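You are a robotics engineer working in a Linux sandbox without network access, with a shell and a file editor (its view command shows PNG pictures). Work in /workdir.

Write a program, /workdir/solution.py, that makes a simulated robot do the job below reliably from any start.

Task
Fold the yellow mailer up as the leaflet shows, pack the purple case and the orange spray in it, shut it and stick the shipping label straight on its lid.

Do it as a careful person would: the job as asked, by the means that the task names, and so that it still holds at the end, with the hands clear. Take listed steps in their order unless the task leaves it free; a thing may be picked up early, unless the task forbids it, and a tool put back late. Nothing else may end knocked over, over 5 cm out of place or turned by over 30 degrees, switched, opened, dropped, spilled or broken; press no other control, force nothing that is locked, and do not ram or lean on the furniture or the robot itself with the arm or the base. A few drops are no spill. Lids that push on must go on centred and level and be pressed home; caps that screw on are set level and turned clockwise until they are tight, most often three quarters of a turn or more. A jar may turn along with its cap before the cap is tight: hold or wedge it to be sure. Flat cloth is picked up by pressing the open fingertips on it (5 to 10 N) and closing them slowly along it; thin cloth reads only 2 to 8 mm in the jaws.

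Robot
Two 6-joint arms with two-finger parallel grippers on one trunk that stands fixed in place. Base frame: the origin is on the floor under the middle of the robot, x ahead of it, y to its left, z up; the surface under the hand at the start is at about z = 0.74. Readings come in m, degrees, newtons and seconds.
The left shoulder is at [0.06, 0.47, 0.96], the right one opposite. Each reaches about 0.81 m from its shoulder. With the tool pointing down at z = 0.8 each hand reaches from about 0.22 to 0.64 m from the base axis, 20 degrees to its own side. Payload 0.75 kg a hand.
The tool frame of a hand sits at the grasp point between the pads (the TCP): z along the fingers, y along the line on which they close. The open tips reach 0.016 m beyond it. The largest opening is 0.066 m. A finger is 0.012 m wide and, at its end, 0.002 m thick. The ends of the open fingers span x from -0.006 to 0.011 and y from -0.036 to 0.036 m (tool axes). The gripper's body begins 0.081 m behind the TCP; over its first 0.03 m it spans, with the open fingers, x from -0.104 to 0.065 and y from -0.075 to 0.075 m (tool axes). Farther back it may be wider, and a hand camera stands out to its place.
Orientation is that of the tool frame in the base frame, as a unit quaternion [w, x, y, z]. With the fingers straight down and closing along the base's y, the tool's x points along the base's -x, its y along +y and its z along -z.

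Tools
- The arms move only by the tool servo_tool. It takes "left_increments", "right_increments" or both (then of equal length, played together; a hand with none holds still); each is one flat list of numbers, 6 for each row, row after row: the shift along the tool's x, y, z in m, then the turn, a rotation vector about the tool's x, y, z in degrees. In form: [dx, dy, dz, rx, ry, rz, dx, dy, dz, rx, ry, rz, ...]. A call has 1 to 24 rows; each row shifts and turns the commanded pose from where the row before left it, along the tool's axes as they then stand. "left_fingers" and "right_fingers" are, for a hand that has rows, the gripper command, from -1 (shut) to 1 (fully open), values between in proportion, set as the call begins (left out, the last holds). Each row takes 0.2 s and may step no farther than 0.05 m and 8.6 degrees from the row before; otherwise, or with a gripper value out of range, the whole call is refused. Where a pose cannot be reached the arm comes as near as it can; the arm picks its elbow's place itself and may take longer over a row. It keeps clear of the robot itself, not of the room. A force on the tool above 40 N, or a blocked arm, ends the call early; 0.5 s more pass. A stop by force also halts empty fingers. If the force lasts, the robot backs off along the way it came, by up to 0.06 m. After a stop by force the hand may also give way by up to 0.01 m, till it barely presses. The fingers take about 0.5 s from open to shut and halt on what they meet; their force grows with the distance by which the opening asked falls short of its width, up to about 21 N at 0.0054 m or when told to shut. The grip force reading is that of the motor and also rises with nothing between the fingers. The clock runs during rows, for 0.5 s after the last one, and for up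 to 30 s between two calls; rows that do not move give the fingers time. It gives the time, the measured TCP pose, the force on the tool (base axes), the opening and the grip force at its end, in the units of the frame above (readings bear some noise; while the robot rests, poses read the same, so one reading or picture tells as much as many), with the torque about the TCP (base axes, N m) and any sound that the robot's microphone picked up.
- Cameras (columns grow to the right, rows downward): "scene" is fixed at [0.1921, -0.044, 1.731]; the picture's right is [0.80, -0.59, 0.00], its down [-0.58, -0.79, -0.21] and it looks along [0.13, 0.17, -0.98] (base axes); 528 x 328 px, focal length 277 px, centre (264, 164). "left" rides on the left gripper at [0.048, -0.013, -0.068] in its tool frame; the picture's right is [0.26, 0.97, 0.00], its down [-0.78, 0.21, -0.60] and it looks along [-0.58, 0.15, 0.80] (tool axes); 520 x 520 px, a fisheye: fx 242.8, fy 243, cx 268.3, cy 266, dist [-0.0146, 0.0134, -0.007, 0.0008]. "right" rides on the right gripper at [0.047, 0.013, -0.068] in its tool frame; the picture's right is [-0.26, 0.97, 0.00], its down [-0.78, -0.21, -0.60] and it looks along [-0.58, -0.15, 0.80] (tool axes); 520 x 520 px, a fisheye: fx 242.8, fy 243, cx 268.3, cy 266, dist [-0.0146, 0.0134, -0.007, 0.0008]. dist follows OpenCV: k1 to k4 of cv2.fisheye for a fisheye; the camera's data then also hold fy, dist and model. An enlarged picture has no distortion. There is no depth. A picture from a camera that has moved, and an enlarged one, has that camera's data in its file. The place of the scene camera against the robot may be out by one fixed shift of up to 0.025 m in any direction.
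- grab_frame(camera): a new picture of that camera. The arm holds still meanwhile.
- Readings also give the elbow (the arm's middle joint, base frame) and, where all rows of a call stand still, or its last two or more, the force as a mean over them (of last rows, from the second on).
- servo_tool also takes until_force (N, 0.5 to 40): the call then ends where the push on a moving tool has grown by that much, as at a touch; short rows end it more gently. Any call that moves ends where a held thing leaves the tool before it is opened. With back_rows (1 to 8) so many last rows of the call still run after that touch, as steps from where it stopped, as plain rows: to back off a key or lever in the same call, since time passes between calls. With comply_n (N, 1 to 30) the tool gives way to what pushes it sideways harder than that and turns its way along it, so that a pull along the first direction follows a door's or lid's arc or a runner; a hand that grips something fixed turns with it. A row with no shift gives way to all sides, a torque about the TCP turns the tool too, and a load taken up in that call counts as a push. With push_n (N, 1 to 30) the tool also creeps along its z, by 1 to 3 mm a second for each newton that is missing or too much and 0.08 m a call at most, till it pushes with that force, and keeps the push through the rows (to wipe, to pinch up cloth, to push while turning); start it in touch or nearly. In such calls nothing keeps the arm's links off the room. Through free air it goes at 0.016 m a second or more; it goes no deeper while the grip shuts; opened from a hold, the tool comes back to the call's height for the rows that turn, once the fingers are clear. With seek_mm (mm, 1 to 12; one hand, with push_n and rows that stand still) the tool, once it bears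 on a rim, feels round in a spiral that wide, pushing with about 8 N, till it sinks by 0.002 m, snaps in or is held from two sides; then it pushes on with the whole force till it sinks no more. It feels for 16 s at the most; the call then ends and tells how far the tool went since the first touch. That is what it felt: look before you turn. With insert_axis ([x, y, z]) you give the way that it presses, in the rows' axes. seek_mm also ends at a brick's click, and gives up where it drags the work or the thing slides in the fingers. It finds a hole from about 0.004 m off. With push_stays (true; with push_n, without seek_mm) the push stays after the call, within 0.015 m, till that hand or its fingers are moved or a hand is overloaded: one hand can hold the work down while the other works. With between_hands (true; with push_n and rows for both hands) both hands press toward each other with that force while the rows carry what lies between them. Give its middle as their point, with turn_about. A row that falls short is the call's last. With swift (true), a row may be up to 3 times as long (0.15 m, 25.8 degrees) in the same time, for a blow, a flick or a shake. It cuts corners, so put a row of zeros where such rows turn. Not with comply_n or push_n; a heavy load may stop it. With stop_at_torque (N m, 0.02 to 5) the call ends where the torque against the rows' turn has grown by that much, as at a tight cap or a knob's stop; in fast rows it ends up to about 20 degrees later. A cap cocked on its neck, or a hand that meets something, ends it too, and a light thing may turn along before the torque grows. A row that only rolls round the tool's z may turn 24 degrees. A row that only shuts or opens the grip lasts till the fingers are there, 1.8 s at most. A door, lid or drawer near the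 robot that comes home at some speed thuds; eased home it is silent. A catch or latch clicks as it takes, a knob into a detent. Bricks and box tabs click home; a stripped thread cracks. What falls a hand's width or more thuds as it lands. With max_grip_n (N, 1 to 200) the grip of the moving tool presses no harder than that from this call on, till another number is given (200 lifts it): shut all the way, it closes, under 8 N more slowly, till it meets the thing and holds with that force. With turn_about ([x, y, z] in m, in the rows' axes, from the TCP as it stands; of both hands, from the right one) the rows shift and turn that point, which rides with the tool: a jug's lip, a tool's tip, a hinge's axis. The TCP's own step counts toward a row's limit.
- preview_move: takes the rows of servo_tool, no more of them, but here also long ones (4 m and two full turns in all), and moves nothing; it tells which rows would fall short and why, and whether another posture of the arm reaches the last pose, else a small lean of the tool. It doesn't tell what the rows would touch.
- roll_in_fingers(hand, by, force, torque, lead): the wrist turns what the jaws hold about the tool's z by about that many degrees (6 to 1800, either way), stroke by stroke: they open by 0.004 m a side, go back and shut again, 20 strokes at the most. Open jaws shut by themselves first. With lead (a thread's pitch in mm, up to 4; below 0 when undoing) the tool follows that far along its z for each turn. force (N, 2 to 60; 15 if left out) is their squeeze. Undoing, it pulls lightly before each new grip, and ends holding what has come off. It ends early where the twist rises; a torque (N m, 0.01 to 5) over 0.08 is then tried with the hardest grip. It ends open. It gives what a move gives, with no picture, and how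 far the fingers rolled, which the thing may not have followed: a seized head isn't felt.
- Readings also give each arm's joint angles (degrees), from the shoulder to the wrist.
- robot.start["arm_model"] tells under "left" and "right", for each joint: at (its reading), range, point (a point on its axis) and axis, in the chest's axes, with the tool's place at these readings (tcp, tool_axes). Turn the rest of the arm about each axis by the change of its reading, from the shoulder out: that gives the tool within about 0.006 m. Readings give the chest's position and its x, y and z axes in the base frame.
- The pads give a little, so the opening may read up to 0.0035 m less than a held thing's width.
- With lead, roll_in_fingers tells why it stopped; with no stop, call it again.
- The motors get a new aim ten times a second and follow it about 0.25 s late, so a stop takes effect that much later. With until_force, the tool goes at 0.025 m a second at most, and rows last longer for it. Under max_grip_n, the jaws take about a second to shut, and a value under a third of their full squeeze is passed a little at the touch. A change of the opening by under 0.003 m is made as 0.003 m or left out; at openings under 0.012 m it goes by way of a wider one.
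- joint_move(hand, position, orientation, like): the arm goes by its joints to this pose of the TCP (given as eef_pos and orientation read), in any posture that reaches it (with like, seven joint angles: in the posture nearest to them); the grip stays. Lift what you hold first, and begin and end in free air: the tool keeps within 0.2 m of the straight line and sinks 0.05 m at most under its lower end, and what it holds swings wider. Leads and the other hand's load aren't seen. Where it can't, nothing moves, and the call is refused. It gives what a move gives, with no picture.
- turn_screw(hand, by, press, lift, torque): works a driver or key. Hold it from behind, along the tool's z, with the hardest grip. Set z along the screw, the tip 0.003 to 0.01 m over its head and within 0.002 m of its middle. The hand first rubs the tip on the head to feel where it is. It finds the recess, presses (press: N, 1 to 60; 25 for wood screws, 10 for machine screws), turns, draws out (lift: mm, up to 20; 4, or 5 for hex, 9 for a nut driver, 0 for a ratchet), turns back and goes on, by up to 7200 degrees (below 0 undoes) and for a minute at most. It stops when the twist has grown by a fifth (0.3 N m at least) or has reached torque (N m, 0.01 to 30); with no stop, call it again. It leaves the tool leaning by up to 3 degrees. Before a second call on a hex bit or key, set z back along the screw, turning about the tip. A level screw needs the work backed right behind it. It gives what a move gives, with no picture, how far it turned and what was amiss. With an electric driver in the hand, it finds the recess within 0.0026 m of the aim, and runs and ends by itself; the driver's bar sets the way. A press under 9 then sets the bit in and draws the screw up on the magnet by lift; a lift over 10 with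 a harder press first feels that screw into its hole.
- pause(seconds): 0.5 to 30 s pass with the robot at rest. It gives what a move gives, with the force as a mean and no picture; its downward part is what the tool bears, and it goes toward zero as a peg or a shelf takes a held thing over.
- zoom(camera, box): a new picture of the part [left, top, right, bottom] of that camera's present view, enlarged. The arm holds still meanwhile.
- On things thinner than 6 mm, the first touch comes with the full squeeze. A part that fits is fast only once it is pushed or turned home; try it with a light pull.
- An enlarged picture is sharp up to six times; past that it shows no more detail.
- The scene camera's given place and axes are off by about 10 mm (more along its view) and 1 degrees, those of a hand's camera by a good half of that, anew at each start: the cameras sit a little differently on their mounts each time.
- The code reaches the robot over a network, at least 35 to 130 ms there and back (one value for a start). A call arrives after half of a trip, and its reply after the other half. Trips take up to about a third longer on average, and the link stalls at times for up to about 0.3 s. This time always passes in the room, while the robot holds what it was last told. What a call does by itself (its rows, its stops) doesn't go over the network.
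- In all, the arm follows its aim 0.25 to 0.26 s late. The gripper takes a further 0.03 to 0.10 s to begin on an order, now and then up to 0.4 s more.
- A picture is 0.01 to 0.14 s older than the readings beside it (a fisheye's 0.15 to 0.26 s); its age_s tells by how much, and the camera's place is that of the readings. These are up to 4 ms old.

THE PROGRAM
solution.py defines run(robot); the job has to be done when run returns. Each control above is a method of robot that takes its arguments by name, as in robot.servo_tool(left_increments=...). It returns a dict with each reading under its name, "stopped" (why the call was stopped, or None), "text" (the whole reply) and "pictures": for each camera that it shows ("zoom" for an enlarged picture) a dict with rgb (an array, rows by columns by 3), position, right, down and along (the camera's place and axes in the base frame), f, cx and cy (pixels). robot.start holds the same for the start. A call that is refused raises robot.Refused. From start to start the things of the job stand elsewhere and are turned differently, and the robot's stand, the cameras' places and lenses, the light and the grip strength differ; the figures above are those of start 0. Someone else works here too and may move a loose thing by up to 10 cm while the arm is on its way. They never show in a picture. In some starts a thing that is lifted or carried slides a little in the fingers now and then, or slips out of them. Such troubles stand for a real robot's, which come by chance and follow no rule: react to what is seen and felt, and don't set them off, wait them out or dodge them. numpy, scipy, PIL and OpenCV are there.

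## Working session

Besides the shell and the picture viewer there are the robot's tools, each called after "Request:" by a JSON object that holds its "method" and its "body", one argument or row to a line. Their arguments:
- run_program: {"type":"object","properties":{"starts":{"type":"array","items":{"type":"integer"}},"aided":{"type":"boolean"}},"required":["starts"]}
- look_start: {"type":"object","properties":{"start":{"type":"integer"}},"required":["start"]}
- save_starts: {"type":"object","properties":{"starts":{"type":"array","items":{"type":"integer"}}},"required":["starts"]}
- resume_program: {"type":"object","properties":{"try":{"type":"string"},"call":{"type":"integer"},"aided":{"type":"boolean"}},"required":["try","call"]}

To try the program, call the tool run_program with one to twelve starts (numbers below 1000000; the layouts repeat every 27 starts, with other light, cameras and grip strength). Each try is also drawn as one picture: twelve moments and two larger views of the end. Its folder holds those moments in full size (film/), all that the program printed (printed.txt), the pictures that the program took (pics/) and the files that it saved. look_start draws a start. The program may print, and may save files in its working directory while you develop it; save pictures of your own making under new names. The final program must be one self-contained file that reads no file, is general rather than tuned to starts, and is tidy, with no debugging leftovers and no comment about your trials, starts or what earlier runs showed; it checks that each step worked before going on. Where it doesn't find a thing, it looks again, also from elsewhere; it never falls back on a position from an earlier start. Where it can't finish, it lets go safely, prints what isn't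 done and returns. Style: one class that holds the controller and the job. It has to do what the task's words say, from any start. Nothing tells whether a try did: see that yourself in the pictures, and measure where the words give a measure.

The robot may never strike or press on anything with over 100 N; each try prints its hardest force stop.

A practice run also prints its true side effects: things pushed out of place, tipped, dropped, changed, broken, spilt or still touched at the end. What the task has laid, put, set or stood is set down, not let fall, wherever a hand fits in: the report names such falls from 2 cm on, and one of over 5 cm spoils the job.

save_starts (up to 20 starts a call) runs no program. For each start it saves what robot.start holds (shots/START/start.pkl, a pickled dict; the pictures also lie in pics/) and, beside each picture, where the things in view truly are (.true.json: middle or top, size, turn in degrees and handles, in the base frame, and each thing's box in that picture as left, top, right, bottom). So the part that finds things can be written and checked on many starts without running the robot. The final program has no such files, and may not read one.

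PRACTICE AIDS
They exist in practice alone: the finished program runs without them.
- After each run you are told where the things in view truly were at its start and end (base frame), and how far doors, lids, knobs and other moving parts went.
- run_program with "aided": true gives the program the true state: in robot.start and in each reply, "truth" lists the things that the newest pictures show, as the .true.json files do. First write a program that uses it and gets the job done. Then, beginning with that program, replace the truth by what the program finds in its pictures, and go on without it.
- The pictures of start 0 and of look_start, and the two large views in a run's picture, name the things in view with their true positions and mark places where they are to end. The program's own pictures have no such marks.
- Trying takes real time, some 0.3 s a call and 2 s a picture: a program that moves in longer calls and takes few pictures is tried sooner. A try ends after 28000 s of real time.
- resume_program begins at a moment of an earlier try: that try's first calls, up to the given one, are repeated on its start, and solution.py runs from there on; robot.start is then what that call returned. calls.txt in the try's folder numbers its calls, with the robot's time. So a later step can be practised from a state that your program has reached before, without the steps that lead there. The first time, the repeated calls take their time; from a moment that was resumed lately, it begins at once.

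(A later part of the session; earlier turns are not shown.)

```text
truly, at the end (base frame, m): yellow mailer inside top [0.4, 0.088, 0.751], turned -88.0 degrees; shipping label middle [0.398, 0.066, 0.812], turned -88.0 degrees; yellow mailer right wall top middle [0.399, 0.003, 0.813], turned to 89.5 degrees (shut 90.0, open 0.0); yellow mailer left wall top middle [0.393, 0.173, 0.813], turned to 86.0 degrees (shut 90.0, open 0.0); yellow mailer right lid wing middle [0.4, 0.012, 0.787], turned to 93.0 degrees (shut 90.0, open 0.0); yellow mailer right outer wall middle [0.399, -0.001, 0.781], turned to 89.6 degrees (shut 90.0, open 0.0); yellow mailer right inner wall middle [0.399, 0.006, 0.782], turned to 89.9 degrees (shut 90.0, open 0.0); yellow mailer left outer wall middle [0.393, 0.176, 0.781], turned to 89.6 degrees (shut 90.0, open 0.0); yellow mailer left lid wing middle [0.395, 0.163, 0.787], turned to 93.8 degrees (shut 90.0, open 0.0); yellow mailer left inner wall middle [0.393, 0.169, 0.782], turned to 93.3 degrees (shut 90.0, open 0.0); yellow mailer lid middle [0.397, 0.088, 0.81], turned to 91.5 degrees (shut 90.0, open 0.0); yellow mailer front wall middle [0.337, 0.086, 0.781], turned to 89.4 degrees (shut 90.0, open 0.0); yellow mailer tuck flap middle [0.34, 0.086, 0.78], turned to 88.1 degrees (shut 90.0, open 0.0); packing board middle [0.394, 0.076, 0.744], turned -90.0 degrees; yellow mailer back wall middle [0.455, 0.09, 0.781], turned to 90.8 degrees (shut 90.0, open 0.0); label feeder middle [0.455, -0.236, 0.785], turned -90.0 degrees
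truly, parts that move: yellow mailer right back ear turns from 90 (shut) to 0 (open) degrees: 0 at the start, -22.2 to 145.2 on the way, 89.5 at the end; yellow mailer right outer wall turns from 90 (shut) to 0 (open) degrees: 0 at the start, -0.1 to 90.5 on the way, 89.6 at the end; yellow mailer back wall turns from 90 (shut) to 0 (open) degrees: -0 at the start, -0 to 145.7 on the way, 90.8 at the end; yellow mailer right wall top turns from 90 (shut) to 0 (open) degrees: -0 at the start, -0 to 99.7 on the way, 89.5 at the end; yellow mailer right inner wall turns from 90 (shut) to 0 (open) degrees: -0 at the start, -0 to 108.2 on the way, 89.9 at the end; yellow mailer right lid wing turns from 90 (shut) to 0 (open) degrees: 0 at the start, -4.1 to 159.6 on the way, 93 at the end; yellow mailer right front ear turns from 90 (shut) to 0 (open) degrees: -0 at the start, -72.5 to 142.9 on the way, 89.5 at the end; yellow mailer lid turns from 90 (shut) to 0 (open) degrees: 0 at the start, -54.1 to 91.5 on the way, 91.5 at the end
The mailer is folded, packed, shut and labelled.

start 5415: the program ran to its end; ended at 998 s after 525 calls; force stops 0; side effects: none; picture: runs/108_start5415/film.png
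truly, at the start (base frame, m): yellow mailer middle [0.3, 0.076, 0.749], turned -90.0 degrees; purple case middle [0.395, 0.433, 0.759], turned -93.0 degrees; yellow mailer inside top [0.304, 0.076, 0.751], turned -90.0 degrees; orange spray middle [0.539, 0.449, 0.765], turned 26.0 degrees; shipping label middle [0.41, -0.236, 0.823], turned -90.0 degrees; yellow mailer right outer wall middle [0.3, -0.044, 0.749], turned to 0.0 degrees (shut 90.0, open 0.0); yellow mailer right front ear middle [0.211, -0.035, 0.749], turned to -0.0 degrees (shut 90.0, open 0.0); yellow mailer front wall middle [0.21, 0.076, 0.749], turned to 0.0 degrees (shut 90.0, open 0.0); yellow mailer right wall top middle [0.3, -0.079, 0.749], turned to -0.0 degrees (shut 90.0, open 0.0); yellow mailer right back ear middle [0.389, -0.035, 0.749], turned to 0.0 degrees (shut 90.0, open 0.0); yellow mailer back wall middle [0.391, 0.076, 0.749], turned to -0.0 degrees (shut 90.0, open 0.0); packing board middle [0.392, 0.076, 0.744], turned -90.0 degrees; yellow mailer right inner wall middle [0.3, -0.113, 0.749], turned to -0.0 degrees (shut 90.0, open 0.0); yellow mailer left outer wall middle [0.3, 0.196, 0.749], turned to 0.0 degrees (shut 90.0, open 0.0); yellow mailer left front ear middle [0.211, 0.187, 0.749], turned to -0.0 degrees (shut 90.0, open 0.0); yellow mailer left back ear middle [0.389, 0.187, 0.749], turned to 0.0 degrees (shut 90.0, open 0.0)
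truly, at the end (base frame, m): yellow mailer inside top [0.402, 0.084, 0.751], turned -89.0 degrees; shipping label middle [0.401, 0.064, 0.812], turned -88.0 degrees; yellow mailer right wall top middle [0.399, -0.001, 0.813], turned to 81.3 degrees (shut 90.0, open 0.0); yellow mailer left wall top middle [0.397, 0.169, 0.813], turned to 88.7 degrees (shut 90.0, open 0.0); yellow mailer right lid wing middle [0.4, 0.009, 0.787], turned to 94.7 degrees (shut 90.0, open 0.0); yellow mailer right outer wall middle [0.399, -0.004, 0.781], turned to 89.6 degrees (shut 90.0, open 0.0); yellow mailer right inner wall middle [0.399, 0.003, 0.783], turned to 97.9 degrees (shut 90.0, open 0.0); yellow mailer left outer wall middle [0.397, 0.173, 0.781], turned to 89.6 degrees (shut 90.0, open 0.0); yellow mailer left lid wing middle [0.398, 0.159, 0.787], turned to 95.4 degrees (shut 90.0, open 0.0); yellow mailer left inner wall middle [0.397, 0.166, 0.782], turned to 90.6 degrees (shut 90.0, open 0.0); yellow mailer lid middle [0.399, 0.084, 0.81], turned to 91.5 degrees (shut 90.0, open 0.0); yellow mailer front wall middle [0.339, 0.083, 0.781], turned to 89.6 degrees (shut 90.0, open 0.0); yellow mailer tuck flap middle [0.342, 0.083, 0.78], turned to 88.1 degrees (shut 90.0, open 0.0); packing board middle [0.393, 0.076, 0.744], turned -90.0 degrees; yellow mailer back wall middle [0.457, 0.085, 0.781], turned to 90.8 degrees (shut 90.0, open 0.0); label feeder middle [0.454, -0.236, 0.785], turned -90.0 degrees
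truly, parts that move: yellow mailer right outer wall turns from 90 (shut) to 0 (open) degrees: 0 at the start, -0.1 to 90.4 on the way, 89.6 at the end; yellow mailer right front ear turns from 90 (shut) to 0 (open) degrees: -0 at the start, -63.6 to 142.3 on the way, 89.5 at the end; yellow mailer front wall turns from 90 (shut) to 0 (open) degrees: 0 at the start, 0 to 158.1 on the way, 89.6 at the end; yellow mailer right wall top turns from 90 (shut) to 0 (open) degrees: -0 at the start, -0 to 99.5 on the way, 81.3 at the end; yellow mailer right back ear turns from 90 (shut) to 0 (open) degrees: 0 at the start, -24.4 to 140.7 on the way, 89.5 at the end; yellow mailer back wall turns from 90 (shut) to 0 (open) degrees: -0 at the start, -0 to 146.5 on the way, 90.8 at the end; yellow mailer right inner wall turns from 90 (shut) to 0 (open) degrees: -0 at the start, -0 to 111.9 on the way, 97.9 at the end; yellow mailer left outer wall turns from 90 (shut) to 0 (open) degrees: 0 at the start, -0.1 to 90.4 on the way, 89.6 at the end
The mailer is folded, packed, shut and labelled.

start 5416: the program ran to its end; ended at 979 s after 525 calls; force stops 0; side effects: none; picture: runs/108_start5416/film.png
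truly, at the start (base frame, m): yellow mailer middle [0.3, 0.076, 0.749], turned -90.0 degrees; purple case middle [0.408, 0.438, 0.759], turned -70.0 degrees; yellow mailer inside top [0.304, 0.076, 0.751], turned -90.0 degrees; orange spray middle [0.537, 0.373, 0.765], turned 25.0 degrees; shipping label middle [0.41, -0.236, 0.823], turned -90.0 degrees; yellow mailer right outer wall middle [0.3, -0.044, 0.749], turned to 0.0 degrees (shut 90.0, open 0.0); yellow mailer left inner wall middle [0.3, 0.265, 0.749], turned to -0.0 degrees (shut 90.0, open 0.0); yellow mailer right wall top middle [0.3, -0.079, 0.749], turned to -0.0 degrees (shut 90.0, open 0.0); yellow mailer left wall top middle [0.3, 0.231, 0.749], turned to -0.0 degrees (shut 90.0, open 0.0); yellow mailer right front ear middle [0.211, -0.035, 0.749], turned to -0.0 degrees (shut 90.0, open 0.0); yellow mailer right inner wall middle [0.3, -0.113, 0.749], turned to -0.0 degrees (shut 90.0, open 0.0); yellow mailer right back ear middle [0.389, -0.035, 0.749], turned to 0.0 degrees (shut 90.0, open 0.0); yellow mailer left outer wall middle [0.3, 0.196, 0.749], turned to 0.0 degrees (shut 90.0, open 0.0); yellow mailer left back ear middle [0.389, 0.187, 0.749], turned to 0.0 degrees (shut 90.0, open 0.0); yellow mailer front wall middle [0.21, 0.076, 0.749], turned to 0.0 degrees (shut 90.0, open 0.0); yellow mailer back wall middle [0.391, 0.076, 0.749], turned to -0.0 degrees (shut 90.0, open 0.0)
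truly, at the end (base frame, m): yellow mailer inside top [0.394, 0.092, 0.751], turned -86.0 degrees; shipping label middle [0.392, 0.07, 0.812], turned -87.0 degrees; yellow mailer right wall top middle [0.396, 0.006, 0.813], turned to 82.1 degrees (shut 90.0, open 0.0); yellow mailer left wall top middle [0.385, 0.177, 0.813], turned to 89.1 degrees (shut 90.0, open 0.0); yellow mailer right lid wing middle [0.396, 0.016, 0.787], turned to 93.2 degrees (shut 90.0, open 0.0); yellow mailer right outer wall middle [0.396, 0.003, 0.781], turned to 89.6 degrees (shut 90.0, open 0.0); yellow mailer right inner wall middle [0.396, 0.01, 0.782], turned to 97.2 degrees (shut 90.0, open 0.0); yellow mailer left outer wall middle [0.385, 0.18, 0.781], turned to 89.6 degrees (shut 90.0, open 0.0); yellow mailer left lid wing middle [0.386, 0.166, 0.787], turned to 95.4 degrees (shut 90.0, open 0.0); yellow mailer left inner wall middle [0.385, 0.173, 0.782], turned to 90.2 degrees (shut 90.0, open 0.0); yellow mailer lid middle [0.391, 0.092, 0.81], turned to 91.5 degrees (shut 90.0, open 0.0); yellow mailer front wall middle [0.331, 0.088, 0.781], turned to 89.6 degrees (shut 90.0, open 0.0); yellow mailer tuck flap middle [0.334, 0.088, 0.78], turned to 88.1 degrees (shut 90.0, open 0.0); packing board middle [0.394, 0.076, 0.744], turned -90.0 degrees; yellow mailer back wall middle [0.449, 0.095, 0.781], turned to 90.8 degrees (shut 90.0, open 0.0); label feeder middle [0.455, -0.236, 0.785], turned -90.0 degrees
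truly, parts that move: yellow mailer right outer wall turns from 90 (shut) to 0 (open) degrees: 0 at the start, -0.1 to 90.4 on the way, 89.6 at the end; yellow mailer left inner wall turns from 90 (shut) to 0 (open) degrees: -0 at the start, -0 to 110.8 on the way, 90.2 at the end; yellow mailer right wall top turns from 90 (shut) to 0 (open) degrees: -0 at the start, -0 to 99.6 on the way, 82.1 at the end; yellow mailer left wall top turns from 90 (shut) to 0 (open) degrees: -0 at the start, -0 to 99.7 on the way, 89.1 at the end; yellow mailer right front ear turns from 90 (shut) to 0 (open) degrees: -0 at the start, -64.2 to 146 on the way, 89.5 at the end; yellow mailer right inner wall turns from 90 (shut) to 0 (open) degrees: -0 at the start, -0 to 110.4 on the way, 97.2 at the end; yellow mailer right back ear turns from 90 (shut) to 0 (open) degrees: 0 at the start, -22.4 to 145.1 on the way, 89.5 at the end; yellow mailer left outer wall turns from 90 (shut) to 0 (open) degrees: 0 at the start, -0.1 to 90.4 on the way, 89.6 at the end
The mailer is folded, packed, shut and labelled.

start 5417: the program ran to its end; ended at 1025 s after 534 calls; force stops 0; side effects: none; picture: runs/108_start5417/film.png
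truly, at the start (base frame, m): yellow mailer middle [0.3, 0.126, 0.749], turned -90.0 degrees; purple case middle [0.386, 0.447, 0.759], turned -78.0 degrees; yellow mailer inside top [0.304, 0.126, 0.751], turned -90.0 degrees; orange spray middle [0.539, 0.399, 0.765], turned -96.0 degrees; shipping label middle [0.41, -0.186, 0.823], turned -90.0 degrees; yellow mailer right outer wall middle [0.3, 0.006, 0.749], turned to 0.0 degrees (shut 90.0, open 0.0); yellow mailer right wall top middle [0.3, -0.029, 0.749], turned to -0.0 degrees (shut 90.0, open 0.0); yellow mailer right front ear middle [0.211, 0.015, 0.749], turned to -0.0 degrees (shut 90.0, open 0.0); yellow mailer right inner wall middle [0.3, -0.063, 0.749], turned to -0.0 degrees (shut 90.0, open 0.0); yellow mailer right back ear middle [0.389, 0.015, 0.749], turned to 0.0 degrees (shut 90.0, open 0.0); yellow mailer front wall middle [0.21, 0.126, 0.749], turned to 0.0 degrees (shut 90.0, open 0.0); yellow mailer back wall middle [0.391, 0.126, 0.749], turned to -0.0 degrees (shut 90.0, open 0.0); packing board middle [0.392, 0.126, 0.744], turned -90.0 degrees; yellow mailer right lid wing middle [0.48, 0.026, 0.749], turned to 0.0 degrees (shut 90.0, open 0.0); yellow mailer lid middle [0.479, 0.126, 0.749], turned to 0.0 degrees (shut 90.0, open 0.0); yellow mailer left outer wall middle [0.3, 0.246, 0.749], turned to 0.0 degrees (shut 90.0, open 0.0)
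truly, at the end (base frame, m): yellow mailer inside top [0.395, 0.101, 0.751], turned -88.0 degrees; shipping label middle [0.39, 0.082, 0.812], turned -89.0 degrees; yellow mailer right wall top middle [0.393, 0.016, 0.812], turned to 91.0 degrees (shut 90.0, open 0.0); yellow mailer left wall top middle [0.388, 0.186, 0.812], turned to 93.1 degrees (shut 90.0, open 0.0); yellow mailer right front ear middle [0.36, 0.015, 0.78], turned to 89.5 degrees (shut 90.0, open 0.0); yellow mailer right lid wing middle [0.394, 0.026, 0.787], turned to 95.1 degrees (shut 90.0, open 0.0); yellow mailer right outer wall middle [0.393, 0.013, 0.781], turned to 89.6 degrees (shut 90.0, open 0.0); yellow mailer right inner wall middle [0.393, 0.02, 0.781], turned to 88.3 degrees (shut 90.0, open 0.0); yellow mailer left outer wall middle [0.388, 0.19, 0.781], turned to 89.6 degrees (shut 90.0, open 0.0); yellow mailer left lid wing middle [0.389, 0.176, 0.787], turned to 94.5 degrees (shut 90.0, open 0.0); yellow mailer left inner wall middle [0.388, 0.183, 0.781], turned to 86.2 degrees (shut 90.0, open 0.0); yellow mailer lid middle [0.391, 0.101, 0.81], turned to 91.5 degrees (shut 90.0, open 0.0); yellow mailer front wall middle [0.331, 0.099, 0.781], turned to 89.4 degrees (shut 90.0, open 0.0); yellow mailer tuck flap middle [0.334, 0.1, 0.78], turned to 88.1 degrees (shut 90.0, open 0.0); label feeder middle [0.454, -0.186, 0.785], turned -90.0 degrees; yellow mailer back wall middle [0.449, 0.103, 0.781], turned to 90.8 degrees (shut 90.0, open 0.0)
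truly, parts that move: yellow mailer right outer wall turns from 90 (shut) to 0 (open) degrees: 0 at the start, -0.1 to 90.5 on the way, 89.6 at the end; yellow mailer right wall top turns from 90 (shut) to 0 (open) degrees: -0 at the start, -0 to 99.6 on the way, 91 at the end; yellow mailer right front ear turns from 90 (shut) to 0 (open) degrees: -0 at the start, -70 to 146 on the way, 89.5 at the end; yellow mailer right inner wall turns from 90 (shut) to 0 (open) degrees: -0 at the start, -0 to 111.4 on the way, 88.3 at the end; yellow mailer right back ear turns from 90 (shut) to 0 (open) degrees: 0 at the start, -21.7 to 146.4 on the way, 89.5 at the end; yellow mailer front wall turns from 90 (shut) to 0 (open) degrees: 0 at the start, 0 to 160.1 on the way, 89.4 at the end; yellow mailer back wall turns from 90 (shut) to 0 (open) degrees: -0 at the start, -0 to 145.6 on the way, 90.8 at the end; yellow mailer right lid wing turns from 90 (shut) to 0 (open) degrees: 0 at the start, -4.3 to 161.2 on the way, 95.1 at the end
The mailer is folded, packed, shut and labelled.

start 5418: the program ran to its end; ended at 983 s after 527 calls; force stops 0; side effects: none; picture: runs/108_start5418/film.png
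truly, at the start (base frame, m): yellow mailer middle [0.3, 0.076, 0.749], turned -90.0 degrees; purple case middle [0.467, 0.449, 0.759], turned 133.0 degrees; yellow mailer inside top [0.304, 0.076, 0.751], turned -90.0 degrees; orange spray middle [0.539, 0.349, 0.765], turned -96.0 degrees; shipping label middle [0.41, -0.236, 0.823], turned -90.0 degrees; yellow mailer right back ear middle [0.389, -0.035, 0.749], turned to 0.0 degrees (shut 90.0, open 0.0); yellow mailer right outer wall middle [0.3, -0.044, 0.749], turned to 0.0 degrees (shut 90.0, open 0.0); yellow mailer right wall top middle [0.3, -0.079, 0.749], turned to -0.0 degrees (shut 90.0, open 0.0); yellow mailer right inner wall middle [0.3, -0.113, 0.749], turned to -0.0 degrees (shut 90.0, open 0.0); yellow mailer back wall middle [0.391, 0.076, 0.749], turned to -0.0 degrees (shut 90.0, open 0.0); yellow mailer right lid wing middle [0.48, -0.024, 0.749], turned to 0.0 degrees (shut 90.0, open 0.0); yellow mailer right front ear middle [0.211, -0.035, 0.749], turned to -0.0 degrees (shut 90.0, open 0.0); packing board middle [0.392, 0.076, 0.744], turned -90.0 degrees; label feeder middle [0.453, -0.236, 0.785], turned -90.0 degrees; yellow mailer lid middle [0.479, 0.076, 0.749], turned to 0.0 degrees (shut 90.0, open 0.0); yellow mailer front wall middle [0.21, 0.076, 0.749], turned to 0.0 degrees (shut 90.0, open 0.0)
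truly, at the end (base frame, m): yellow mailer inside top [0.403, 0.084, 0.751], turned -88.0 degrees; shipping label middle [0.402, 0.064, 0.812], turned -88.0 degrees; yellow mailer right wall top middle [0.402, -0.001, 0.813], turned to 82.7 degrees (shut 90.0, open 0.0); yellow mailer left wall top middle [0.396, 0.169, 0.813], turned to 84.0 degrees (shut 90.0, open 0.0); yellow mailer right lid wing middle [0.402, 0.009, 0.787], turned to 95.1 degrees (shut 90.0, open 0.0); yellow mailer right outer wall middle [0.402, -0.004, 0.781], turned to 89.6 degrees (shut 90.0, open 0.0); yellow mailer right inner wall middle [0.401, 0.003, 0.782], turned to 96.6 degrees (shut 90.0, open 0.0); yellow mailer left outer wall middle [0.396, 0.172, 0.781], turned to 89.6 degrees (shut 90.0, open 0.0); yellow mailer left inner wall middle [0.396, 0.165, 0.782], turned to 95.3 degrees (shut 90.0, open 0.0); yellow mailer left lid wing middle [0.398, 0.159, 0.787], turned to 95.1 degrees (shut 90.0, open 0.0); yellow mailer lid middle [0.4, 0.084, 0.81], turned to 91.5 degrees (shut 90.0, open 0.0); yellow mailer front wall middle [0.34, 0.082, 0.781], turned to 89.6 degrees (shut 90.0, open 0.0); yellow mailer tuck flap middle [0.343, 0.082, 0.78], turned to 88.1 degrees (shut 90.0, open 0.0); packing board middle [0.394, 0.076, 0.744], turned -90.0 degrees; yellow mailer back wall middle [0.457, 0.086, 0.781], turned to 90.8 degrees (shut 90.0, open 0.0); label feeder middle [0.455, -0.236, 0.785], turned -90.0 degrees
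truly, parts that move: yellow mailer right back ear turns from 90 (shut) to 0 (open) degrees: 0 at the start, -25.2 to 143.7 on the way, 89.5 at the end; yellow mailer right outer wall turns from 90 (shut) to 0 (open) degrees: 0 at the start, -0.1 to 90.5 on the way, 89.6 at the end; yellow mailer right wall top turns from 90 (shut) to 0 (open) degrees: -0 at the start, -0 to 99.7 on the way, 82.7 at the end; yellow mailer right inner wall turns from 90 (shut) to 0 (open) degrees: -0 at the start, -0.1 to 109.3 on the way, 96.6 at the end; yellow mailer back wall turns from 90 (shut) to 0 (open) degrees: -0 at the start, -0 to 146.8 on the way, 90.8 at the end; yellow mailer right lid wing turns from 90 (shut) to 0 (open) degrees: 0 at the start, -1.5 to 159.9 on the way, 95.1 at the end; yellow mailer right front ear turns from 90 (shut) to 0 (open) degrees: -0 at the start, -59.7 to 144.9 on the way, 89.5 at the end; yellow mailer lid turns from 90 (shut) to 0 (open) degrees: 0 at the start, -53.6 to 91.5 on the way, 91.5 at the end
The mailer is folded, packed, shut and labelled.

start 5419: the program ran to its end; ended at 1039 s after 551 calls; force stops 0; side effects: none; picture: runs/108_start5419/film.png
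truly, at the start (base frame, m): yellow mailer middle [0.3, 0.076, 0.749], turned -90.0 degrees; purple case middle [0.363, 0.372, 0.759], turned -87.0 degrees; yellow mailer inside top [0.304, 0.076, 0.751], turned -90.0 degrees; orange spray middle [0.539, 0.348, 0.765], turned -96.0 degrees; shipping label middle [0.41, -0.236, 0.823], turned -90.0 degrees; yellow mailer right back ear middle [0.389, -0.035, 0.749], turned to 0.0 degrees (shut 90.0, open 0.0); yellow mailer right outer wall middle [0.3, -0.044, 0.749], turned to 0.0 degrees (shut 90.0, open 0.0); yellow mailer back wall middle [0.391, 0.076, 0.749], turned to -0.0 degrees (shut 90.0, open 0.0); packing board middle [0.392, 0.076, 0.744], turned -90.0 degrees; yellow mailer right wall top middle [0.3, -0.079, 0.749], turned to -0.0 degrees (shut 90.0, open 0.0); yellow mailer right lid wing middle [0.48, -0.024, 0.749], turned to 0.0 degrees (shut 90.0, open 0.0); yellow mailer right inner wall middle [0.3, -0.113, 0.749], turned to -0.0 degrees (shut 90.0, open 0.0); yellow mailer lid middle [0.479, 0.076, 0.749], turned to 0.0 degrees (shut 90.0, open 0.0); yellow mailer right front ear middle [0.211, -0.035, 0.749], turned to -0.0 degrees (shut 90.0, open 0.0); yellow mailer front wall middle [0.21, 0.076, 0.749], turned to 0.0 degrees (shut 90.0, open 0.0); yellow mailer left back ear middle [0.389, 0.187, 0.749], turned to 0.0 degrees (shut 90.0, open 0.0)
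truly, at the end (base frame, m): yellow mailer inside top [0.389, 0.083, 0.751], turned -87.0 degrees; shipping label middle [0.387, 0.063, 0.812], turned -88.0 degrees; yellow mailer right wall top middle [0.389, -0.002, 0.813], turned to 89.7 degrees (shut 90.0, open 0.0); yellow mailer left wall top middle [0.381, 0.168, 0.813], turned to 87.8 degrees (shut 90.0, open 0.0); yellow mailer right lid wing middle [0.389, 0.008, 0.787], turned to 93.7 degrees (shut 90.0, open 0.0); yellow mailer right outer wall middle [0.389, -0.005, 0.781], turned to 89.6 degrees (shut 90.0, open 0.0); yellow mailer right inner wall middle [0.389, 0.002, 0.782], turned to 89.7 degrees (shut 90.0, open 0.0); yellow mailer left outer wall middle [0.381, 0.172, 0.781], turned to 89.6 degrees (shut 90.0, open 0.0); yellow mailer left lid wing middle [0.382, 0.158, 0.787], turned to 94.9 degrees (shut 90.0, open 0.0); yellow mailer left inner wall middle [0.381, 0.164, 0.782], turned to 91.5 degrees (shut 90.0, open 0.0); yellow mailer lid middle [0.385, 0.083, 0.81], turned to 91.5 degrees (shut 90.0, open 0.0); yellow mailer front wall middle [0.326, 0.08, 0.781], turned to 89.6 degrees (shut 90.0, open 0.0); yellow mailer tuck flap middle [0.329, 0.081, 0.78], turned to 88.1 degrees (shut 90.0, open 0.0); yellow mailer back wall middle [0.443, 0.086, 0.781], turned to 90.8 degrees (shut 90.0, open 0.0); packing board middle [0.394, 0.075, 0.744], turned -90.0 degrees; label feeder middle [0.455, -0.237, 0.785], turned -90.0 degrees
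truly, parts that move: yellow mailer right back ear turns from 90 (shut) to 0 (open) degrees: 0 at the start, -26 to 146.9 on the way, 89.5 at the end; yellow mailer right outer wall turns from 90 (shut) to 0 (open) degrees: 0 at the start, -0.1 to 90.4 on the way, 89.6 at the end; yellow mailer back wall turns from 90 (shut) to 0 (open) degrees: -0 at the start, -0 to 147.1 on the way, 90.8 at the end; yellow mailer right wall top turns from 90 (shut) to 0 (open) degrees: -0 at the start, -0 to 99.7 on the way, 89.7 at the end; yellow mailer right lid wing turns from 90 (shut) to 0 (open) degrees: 0 at the start, -3.6 to 158.1 on the way, 93.7 at the end; yellow mailer right inner wall turns from 90 (shut) to 0 (open) degrees: -0 at the start, -0.1 to 110.2 on the way, 89.7 at the end; yellow mailer lid turns from 90 (shut) to 0 (open) degrees: 0 at the start, -54.5 to 91.5 on the way, 91.5 at the end; yellow mailer right front ear turns from 90 (shut) to 0 (open) degrees: -0 at the start, -77.4 to 145.3 on the way, 89.5 at the end
The mailer is folded, packed, shut and labelled.

start 5420: the program ran to its end; ended at 1015 s after 545 calls; force stops 0; side effects: none; picture: runs/108_start5420/film.png
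truly, at the start (base frame, m): yellow mailer middle [0.3, 0.076, 0.749], turned -90.0 degrees; purple case middle [0.403, 0.45, 0.759], turned -135.0 degrees; yellow mailer inside top [0.304, 0.076, 0.751], turned -90.0 degrees; orange spray middle [0.539, 0.348, 0.765], turned -96.0 degrees; shipping label middle [0.41, -0.236, 0.823], turned -90.0 degrees; yellow mailer right back ear middle [0.389, -0.035, 0.749], turned to 0.0 degrees (shut 90.0, open 0.0); yellow mailer right outer wall middle [0.3, -0.044, 0.749], turned to 0.0 degrees (shut 90.0, open 0.0); yellow mailer right wall top middle [0.3, -0.079, 0.749], turned to -0.0 degrees (shut 90.0, open 0.0); yellow mailer right inner wall middle [0.3, -0.113, 0.749], turned to -0.0 degrees (shut 90.0, open 0.0); yellow mailer back wall middle [0.391, 0.076, 0.749], turned to -0.0 degrees (shut 90.0, open 0.0); yellow mailer right lid wing middle [0.48, -0.024, 0.749], turned to 0.0 degrees (shut 90.0, open 0.0); yellow mailer right front ear middle [0.211, -0.035, 0.749], turned to -0.0 degrees (shut 90.0, open 0.0); packing board middle [0.392, 0.076, 0.744], turned -90.0 degrees; label feeder middle [0.453, -0.236, 0.785], turned -90.0 degrees; yellow mailer lid middle [0.479, 0.076, 0.749], turned to 0.0 degrees (shut 90.0, open 0.0); yellow mailer front wall middle [0.21, 0.076, 0.749], turned to 0.0 degrees (shut 90.0, open 0.0)
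truly, at the end (base frame, m): yellow mailer inside top [0.405, 0.078, 0.751], turned -90.0 degrees; shipping label middle [0.401, 0.057, 0.812], turned -90.0 degrees; yellow mailer right wall top middle [0.4, -0.007, 0.813], turned to 83.1 degrees (shut 90.0, open 0.0); yellow mailer left wall top middle [0.401, 0.163, 0.813], turned to 81.8 degrees (shut 90.0, open 0.0); yellow mailer right lid wing middle [0.401, 0.003, 0.787], turned to 95.7 degrees (shut 90.0, open 0.0); yellow mailer right outer wall middle [0.4, -0.01, 0.781], turned to 89.6 degrees (shut 90.0, open 0.0); yellow mailer right inner wall middle [0.4, -0.003, 0.782], turned to 96.2 degrees (shut 90.0, open 0.0); yellow mailer left outer wall middle [0.401, 0.167, 0.781], turned to 89.6 degrees (shut 90.0, open 0.0); yellow mailer left inner wall middle [0.401, 0.16, 0.782], turned to 97.5 degrees (shut 90.0, open 0.0); yellow mailer left lid wing middle [0.402, 0.153, 0.787], turned to 95.7 degrees (shut 90.0, open 0.0); yellow mailer lid middle [0.401, 0.078, 0.81], turned to 91.5 degrees (shut 90.0, open 0.0); yellow mailer front wall middle [0.341, 0.079, 0.781], turned to 89.5 degrees (shut 90.0, open 0.0); yellow mailer tuck flap middle [0.344, 0.079, 0.78], turned to 88.1 degrees (shut 90.0, open 0.0); yellow mailer back wall middle [0.459, 0.078, 0.781], turned to 90.8 degrees (shut 90.0, open 0.0); packing board middle [0.394, 0.076, 0.744], turned -90.0 degrees; label feeder middle [0.455, -0.237, 0.785], turned -90.0 degrees
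truly, parts that move: yellow mailer right back ear turns from 90 (shut) to 0 (open) degrees: 0 at the start, -23.5 to 146.1 on the way, 89.5 at the end; yellow mailer right outer wall turns from 90 (shut) to 0 (open) degrees: 0 at the start, -0.1 to 90.5 on the way, 89.6 at the end; yellow mailer right wall top turns from 90 (shut) to 0 (open) degrees: -0 at the start, -0 to 99.7 on the way, 83.1 at the end; yellow mailer right inner wall turns from 90 (shut) to 0 (open) degrees: -0 at the start, -0.1 to 109.1 on the way, 96.2 at the end; yellow mailer back wall turns from 90 (shut) to 0 (open) degrees: -0 at the start, -0 to 146.2 on the way, 90.8 at the end; yellow mailer right lid wing turns from 90 (shut) to 0 (open) degrees: 0 at the start, -4.5 to 161.4 on the way, 95.7 at the end; yellow mailer right front ear turns from 90 (shut) to 0 (open) degrees: -0 at the start, -76.8 to 141.4 on the way, 89.5 at the end; yellow mailer lid turns from 90 (shut) to 0 (open) degrees: 0 at the start, -55.2 to 91.5 on the way, 91.5 at the end
The mailer is folded, packed, shut and labelled.
```

```bash
cd /workdir && cat mont.py && python3 mont.py 108
```

```text
"mont.py RUN...: for each try, the packed tray before the lid is shut and the last view of the label"
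import sys,glob,cv2,numpy as np
rows=[]
for d in sorted(sum((glob.glob(f'/workdir/runs/{r}*') for r in sys.argv[1:]),[])):
    Z=sorted(glob.glob(d+'/pics/*_zoom.png')); L=sorted(glob.glob(d+'/pics/*_left.png'))
    def fit(f,crop=None):
        im=cv2.imread(f); im=im[crop] if crop else im; return cv2.resize(im,(200,170),interpolation=cv2.INTER_AREA)
    a=fit(Z[-4]) if len(Z)>3 else fit(Z[0]); cv2.putText(a,d.split('start')[1],(3,16),0,.55,(255,255,255),2)
    rows.append(np.vstack([a,fit(L[-1],(slice(90,400),slice(90,440)))]))
while len(rows)%6: rows.append(0*rows[0])
cv2.imwrite('/workdir/mont.png',np.vstack([np.hstack(rows[i:i+6]) for i in range(0,len(rows),6)]))
```

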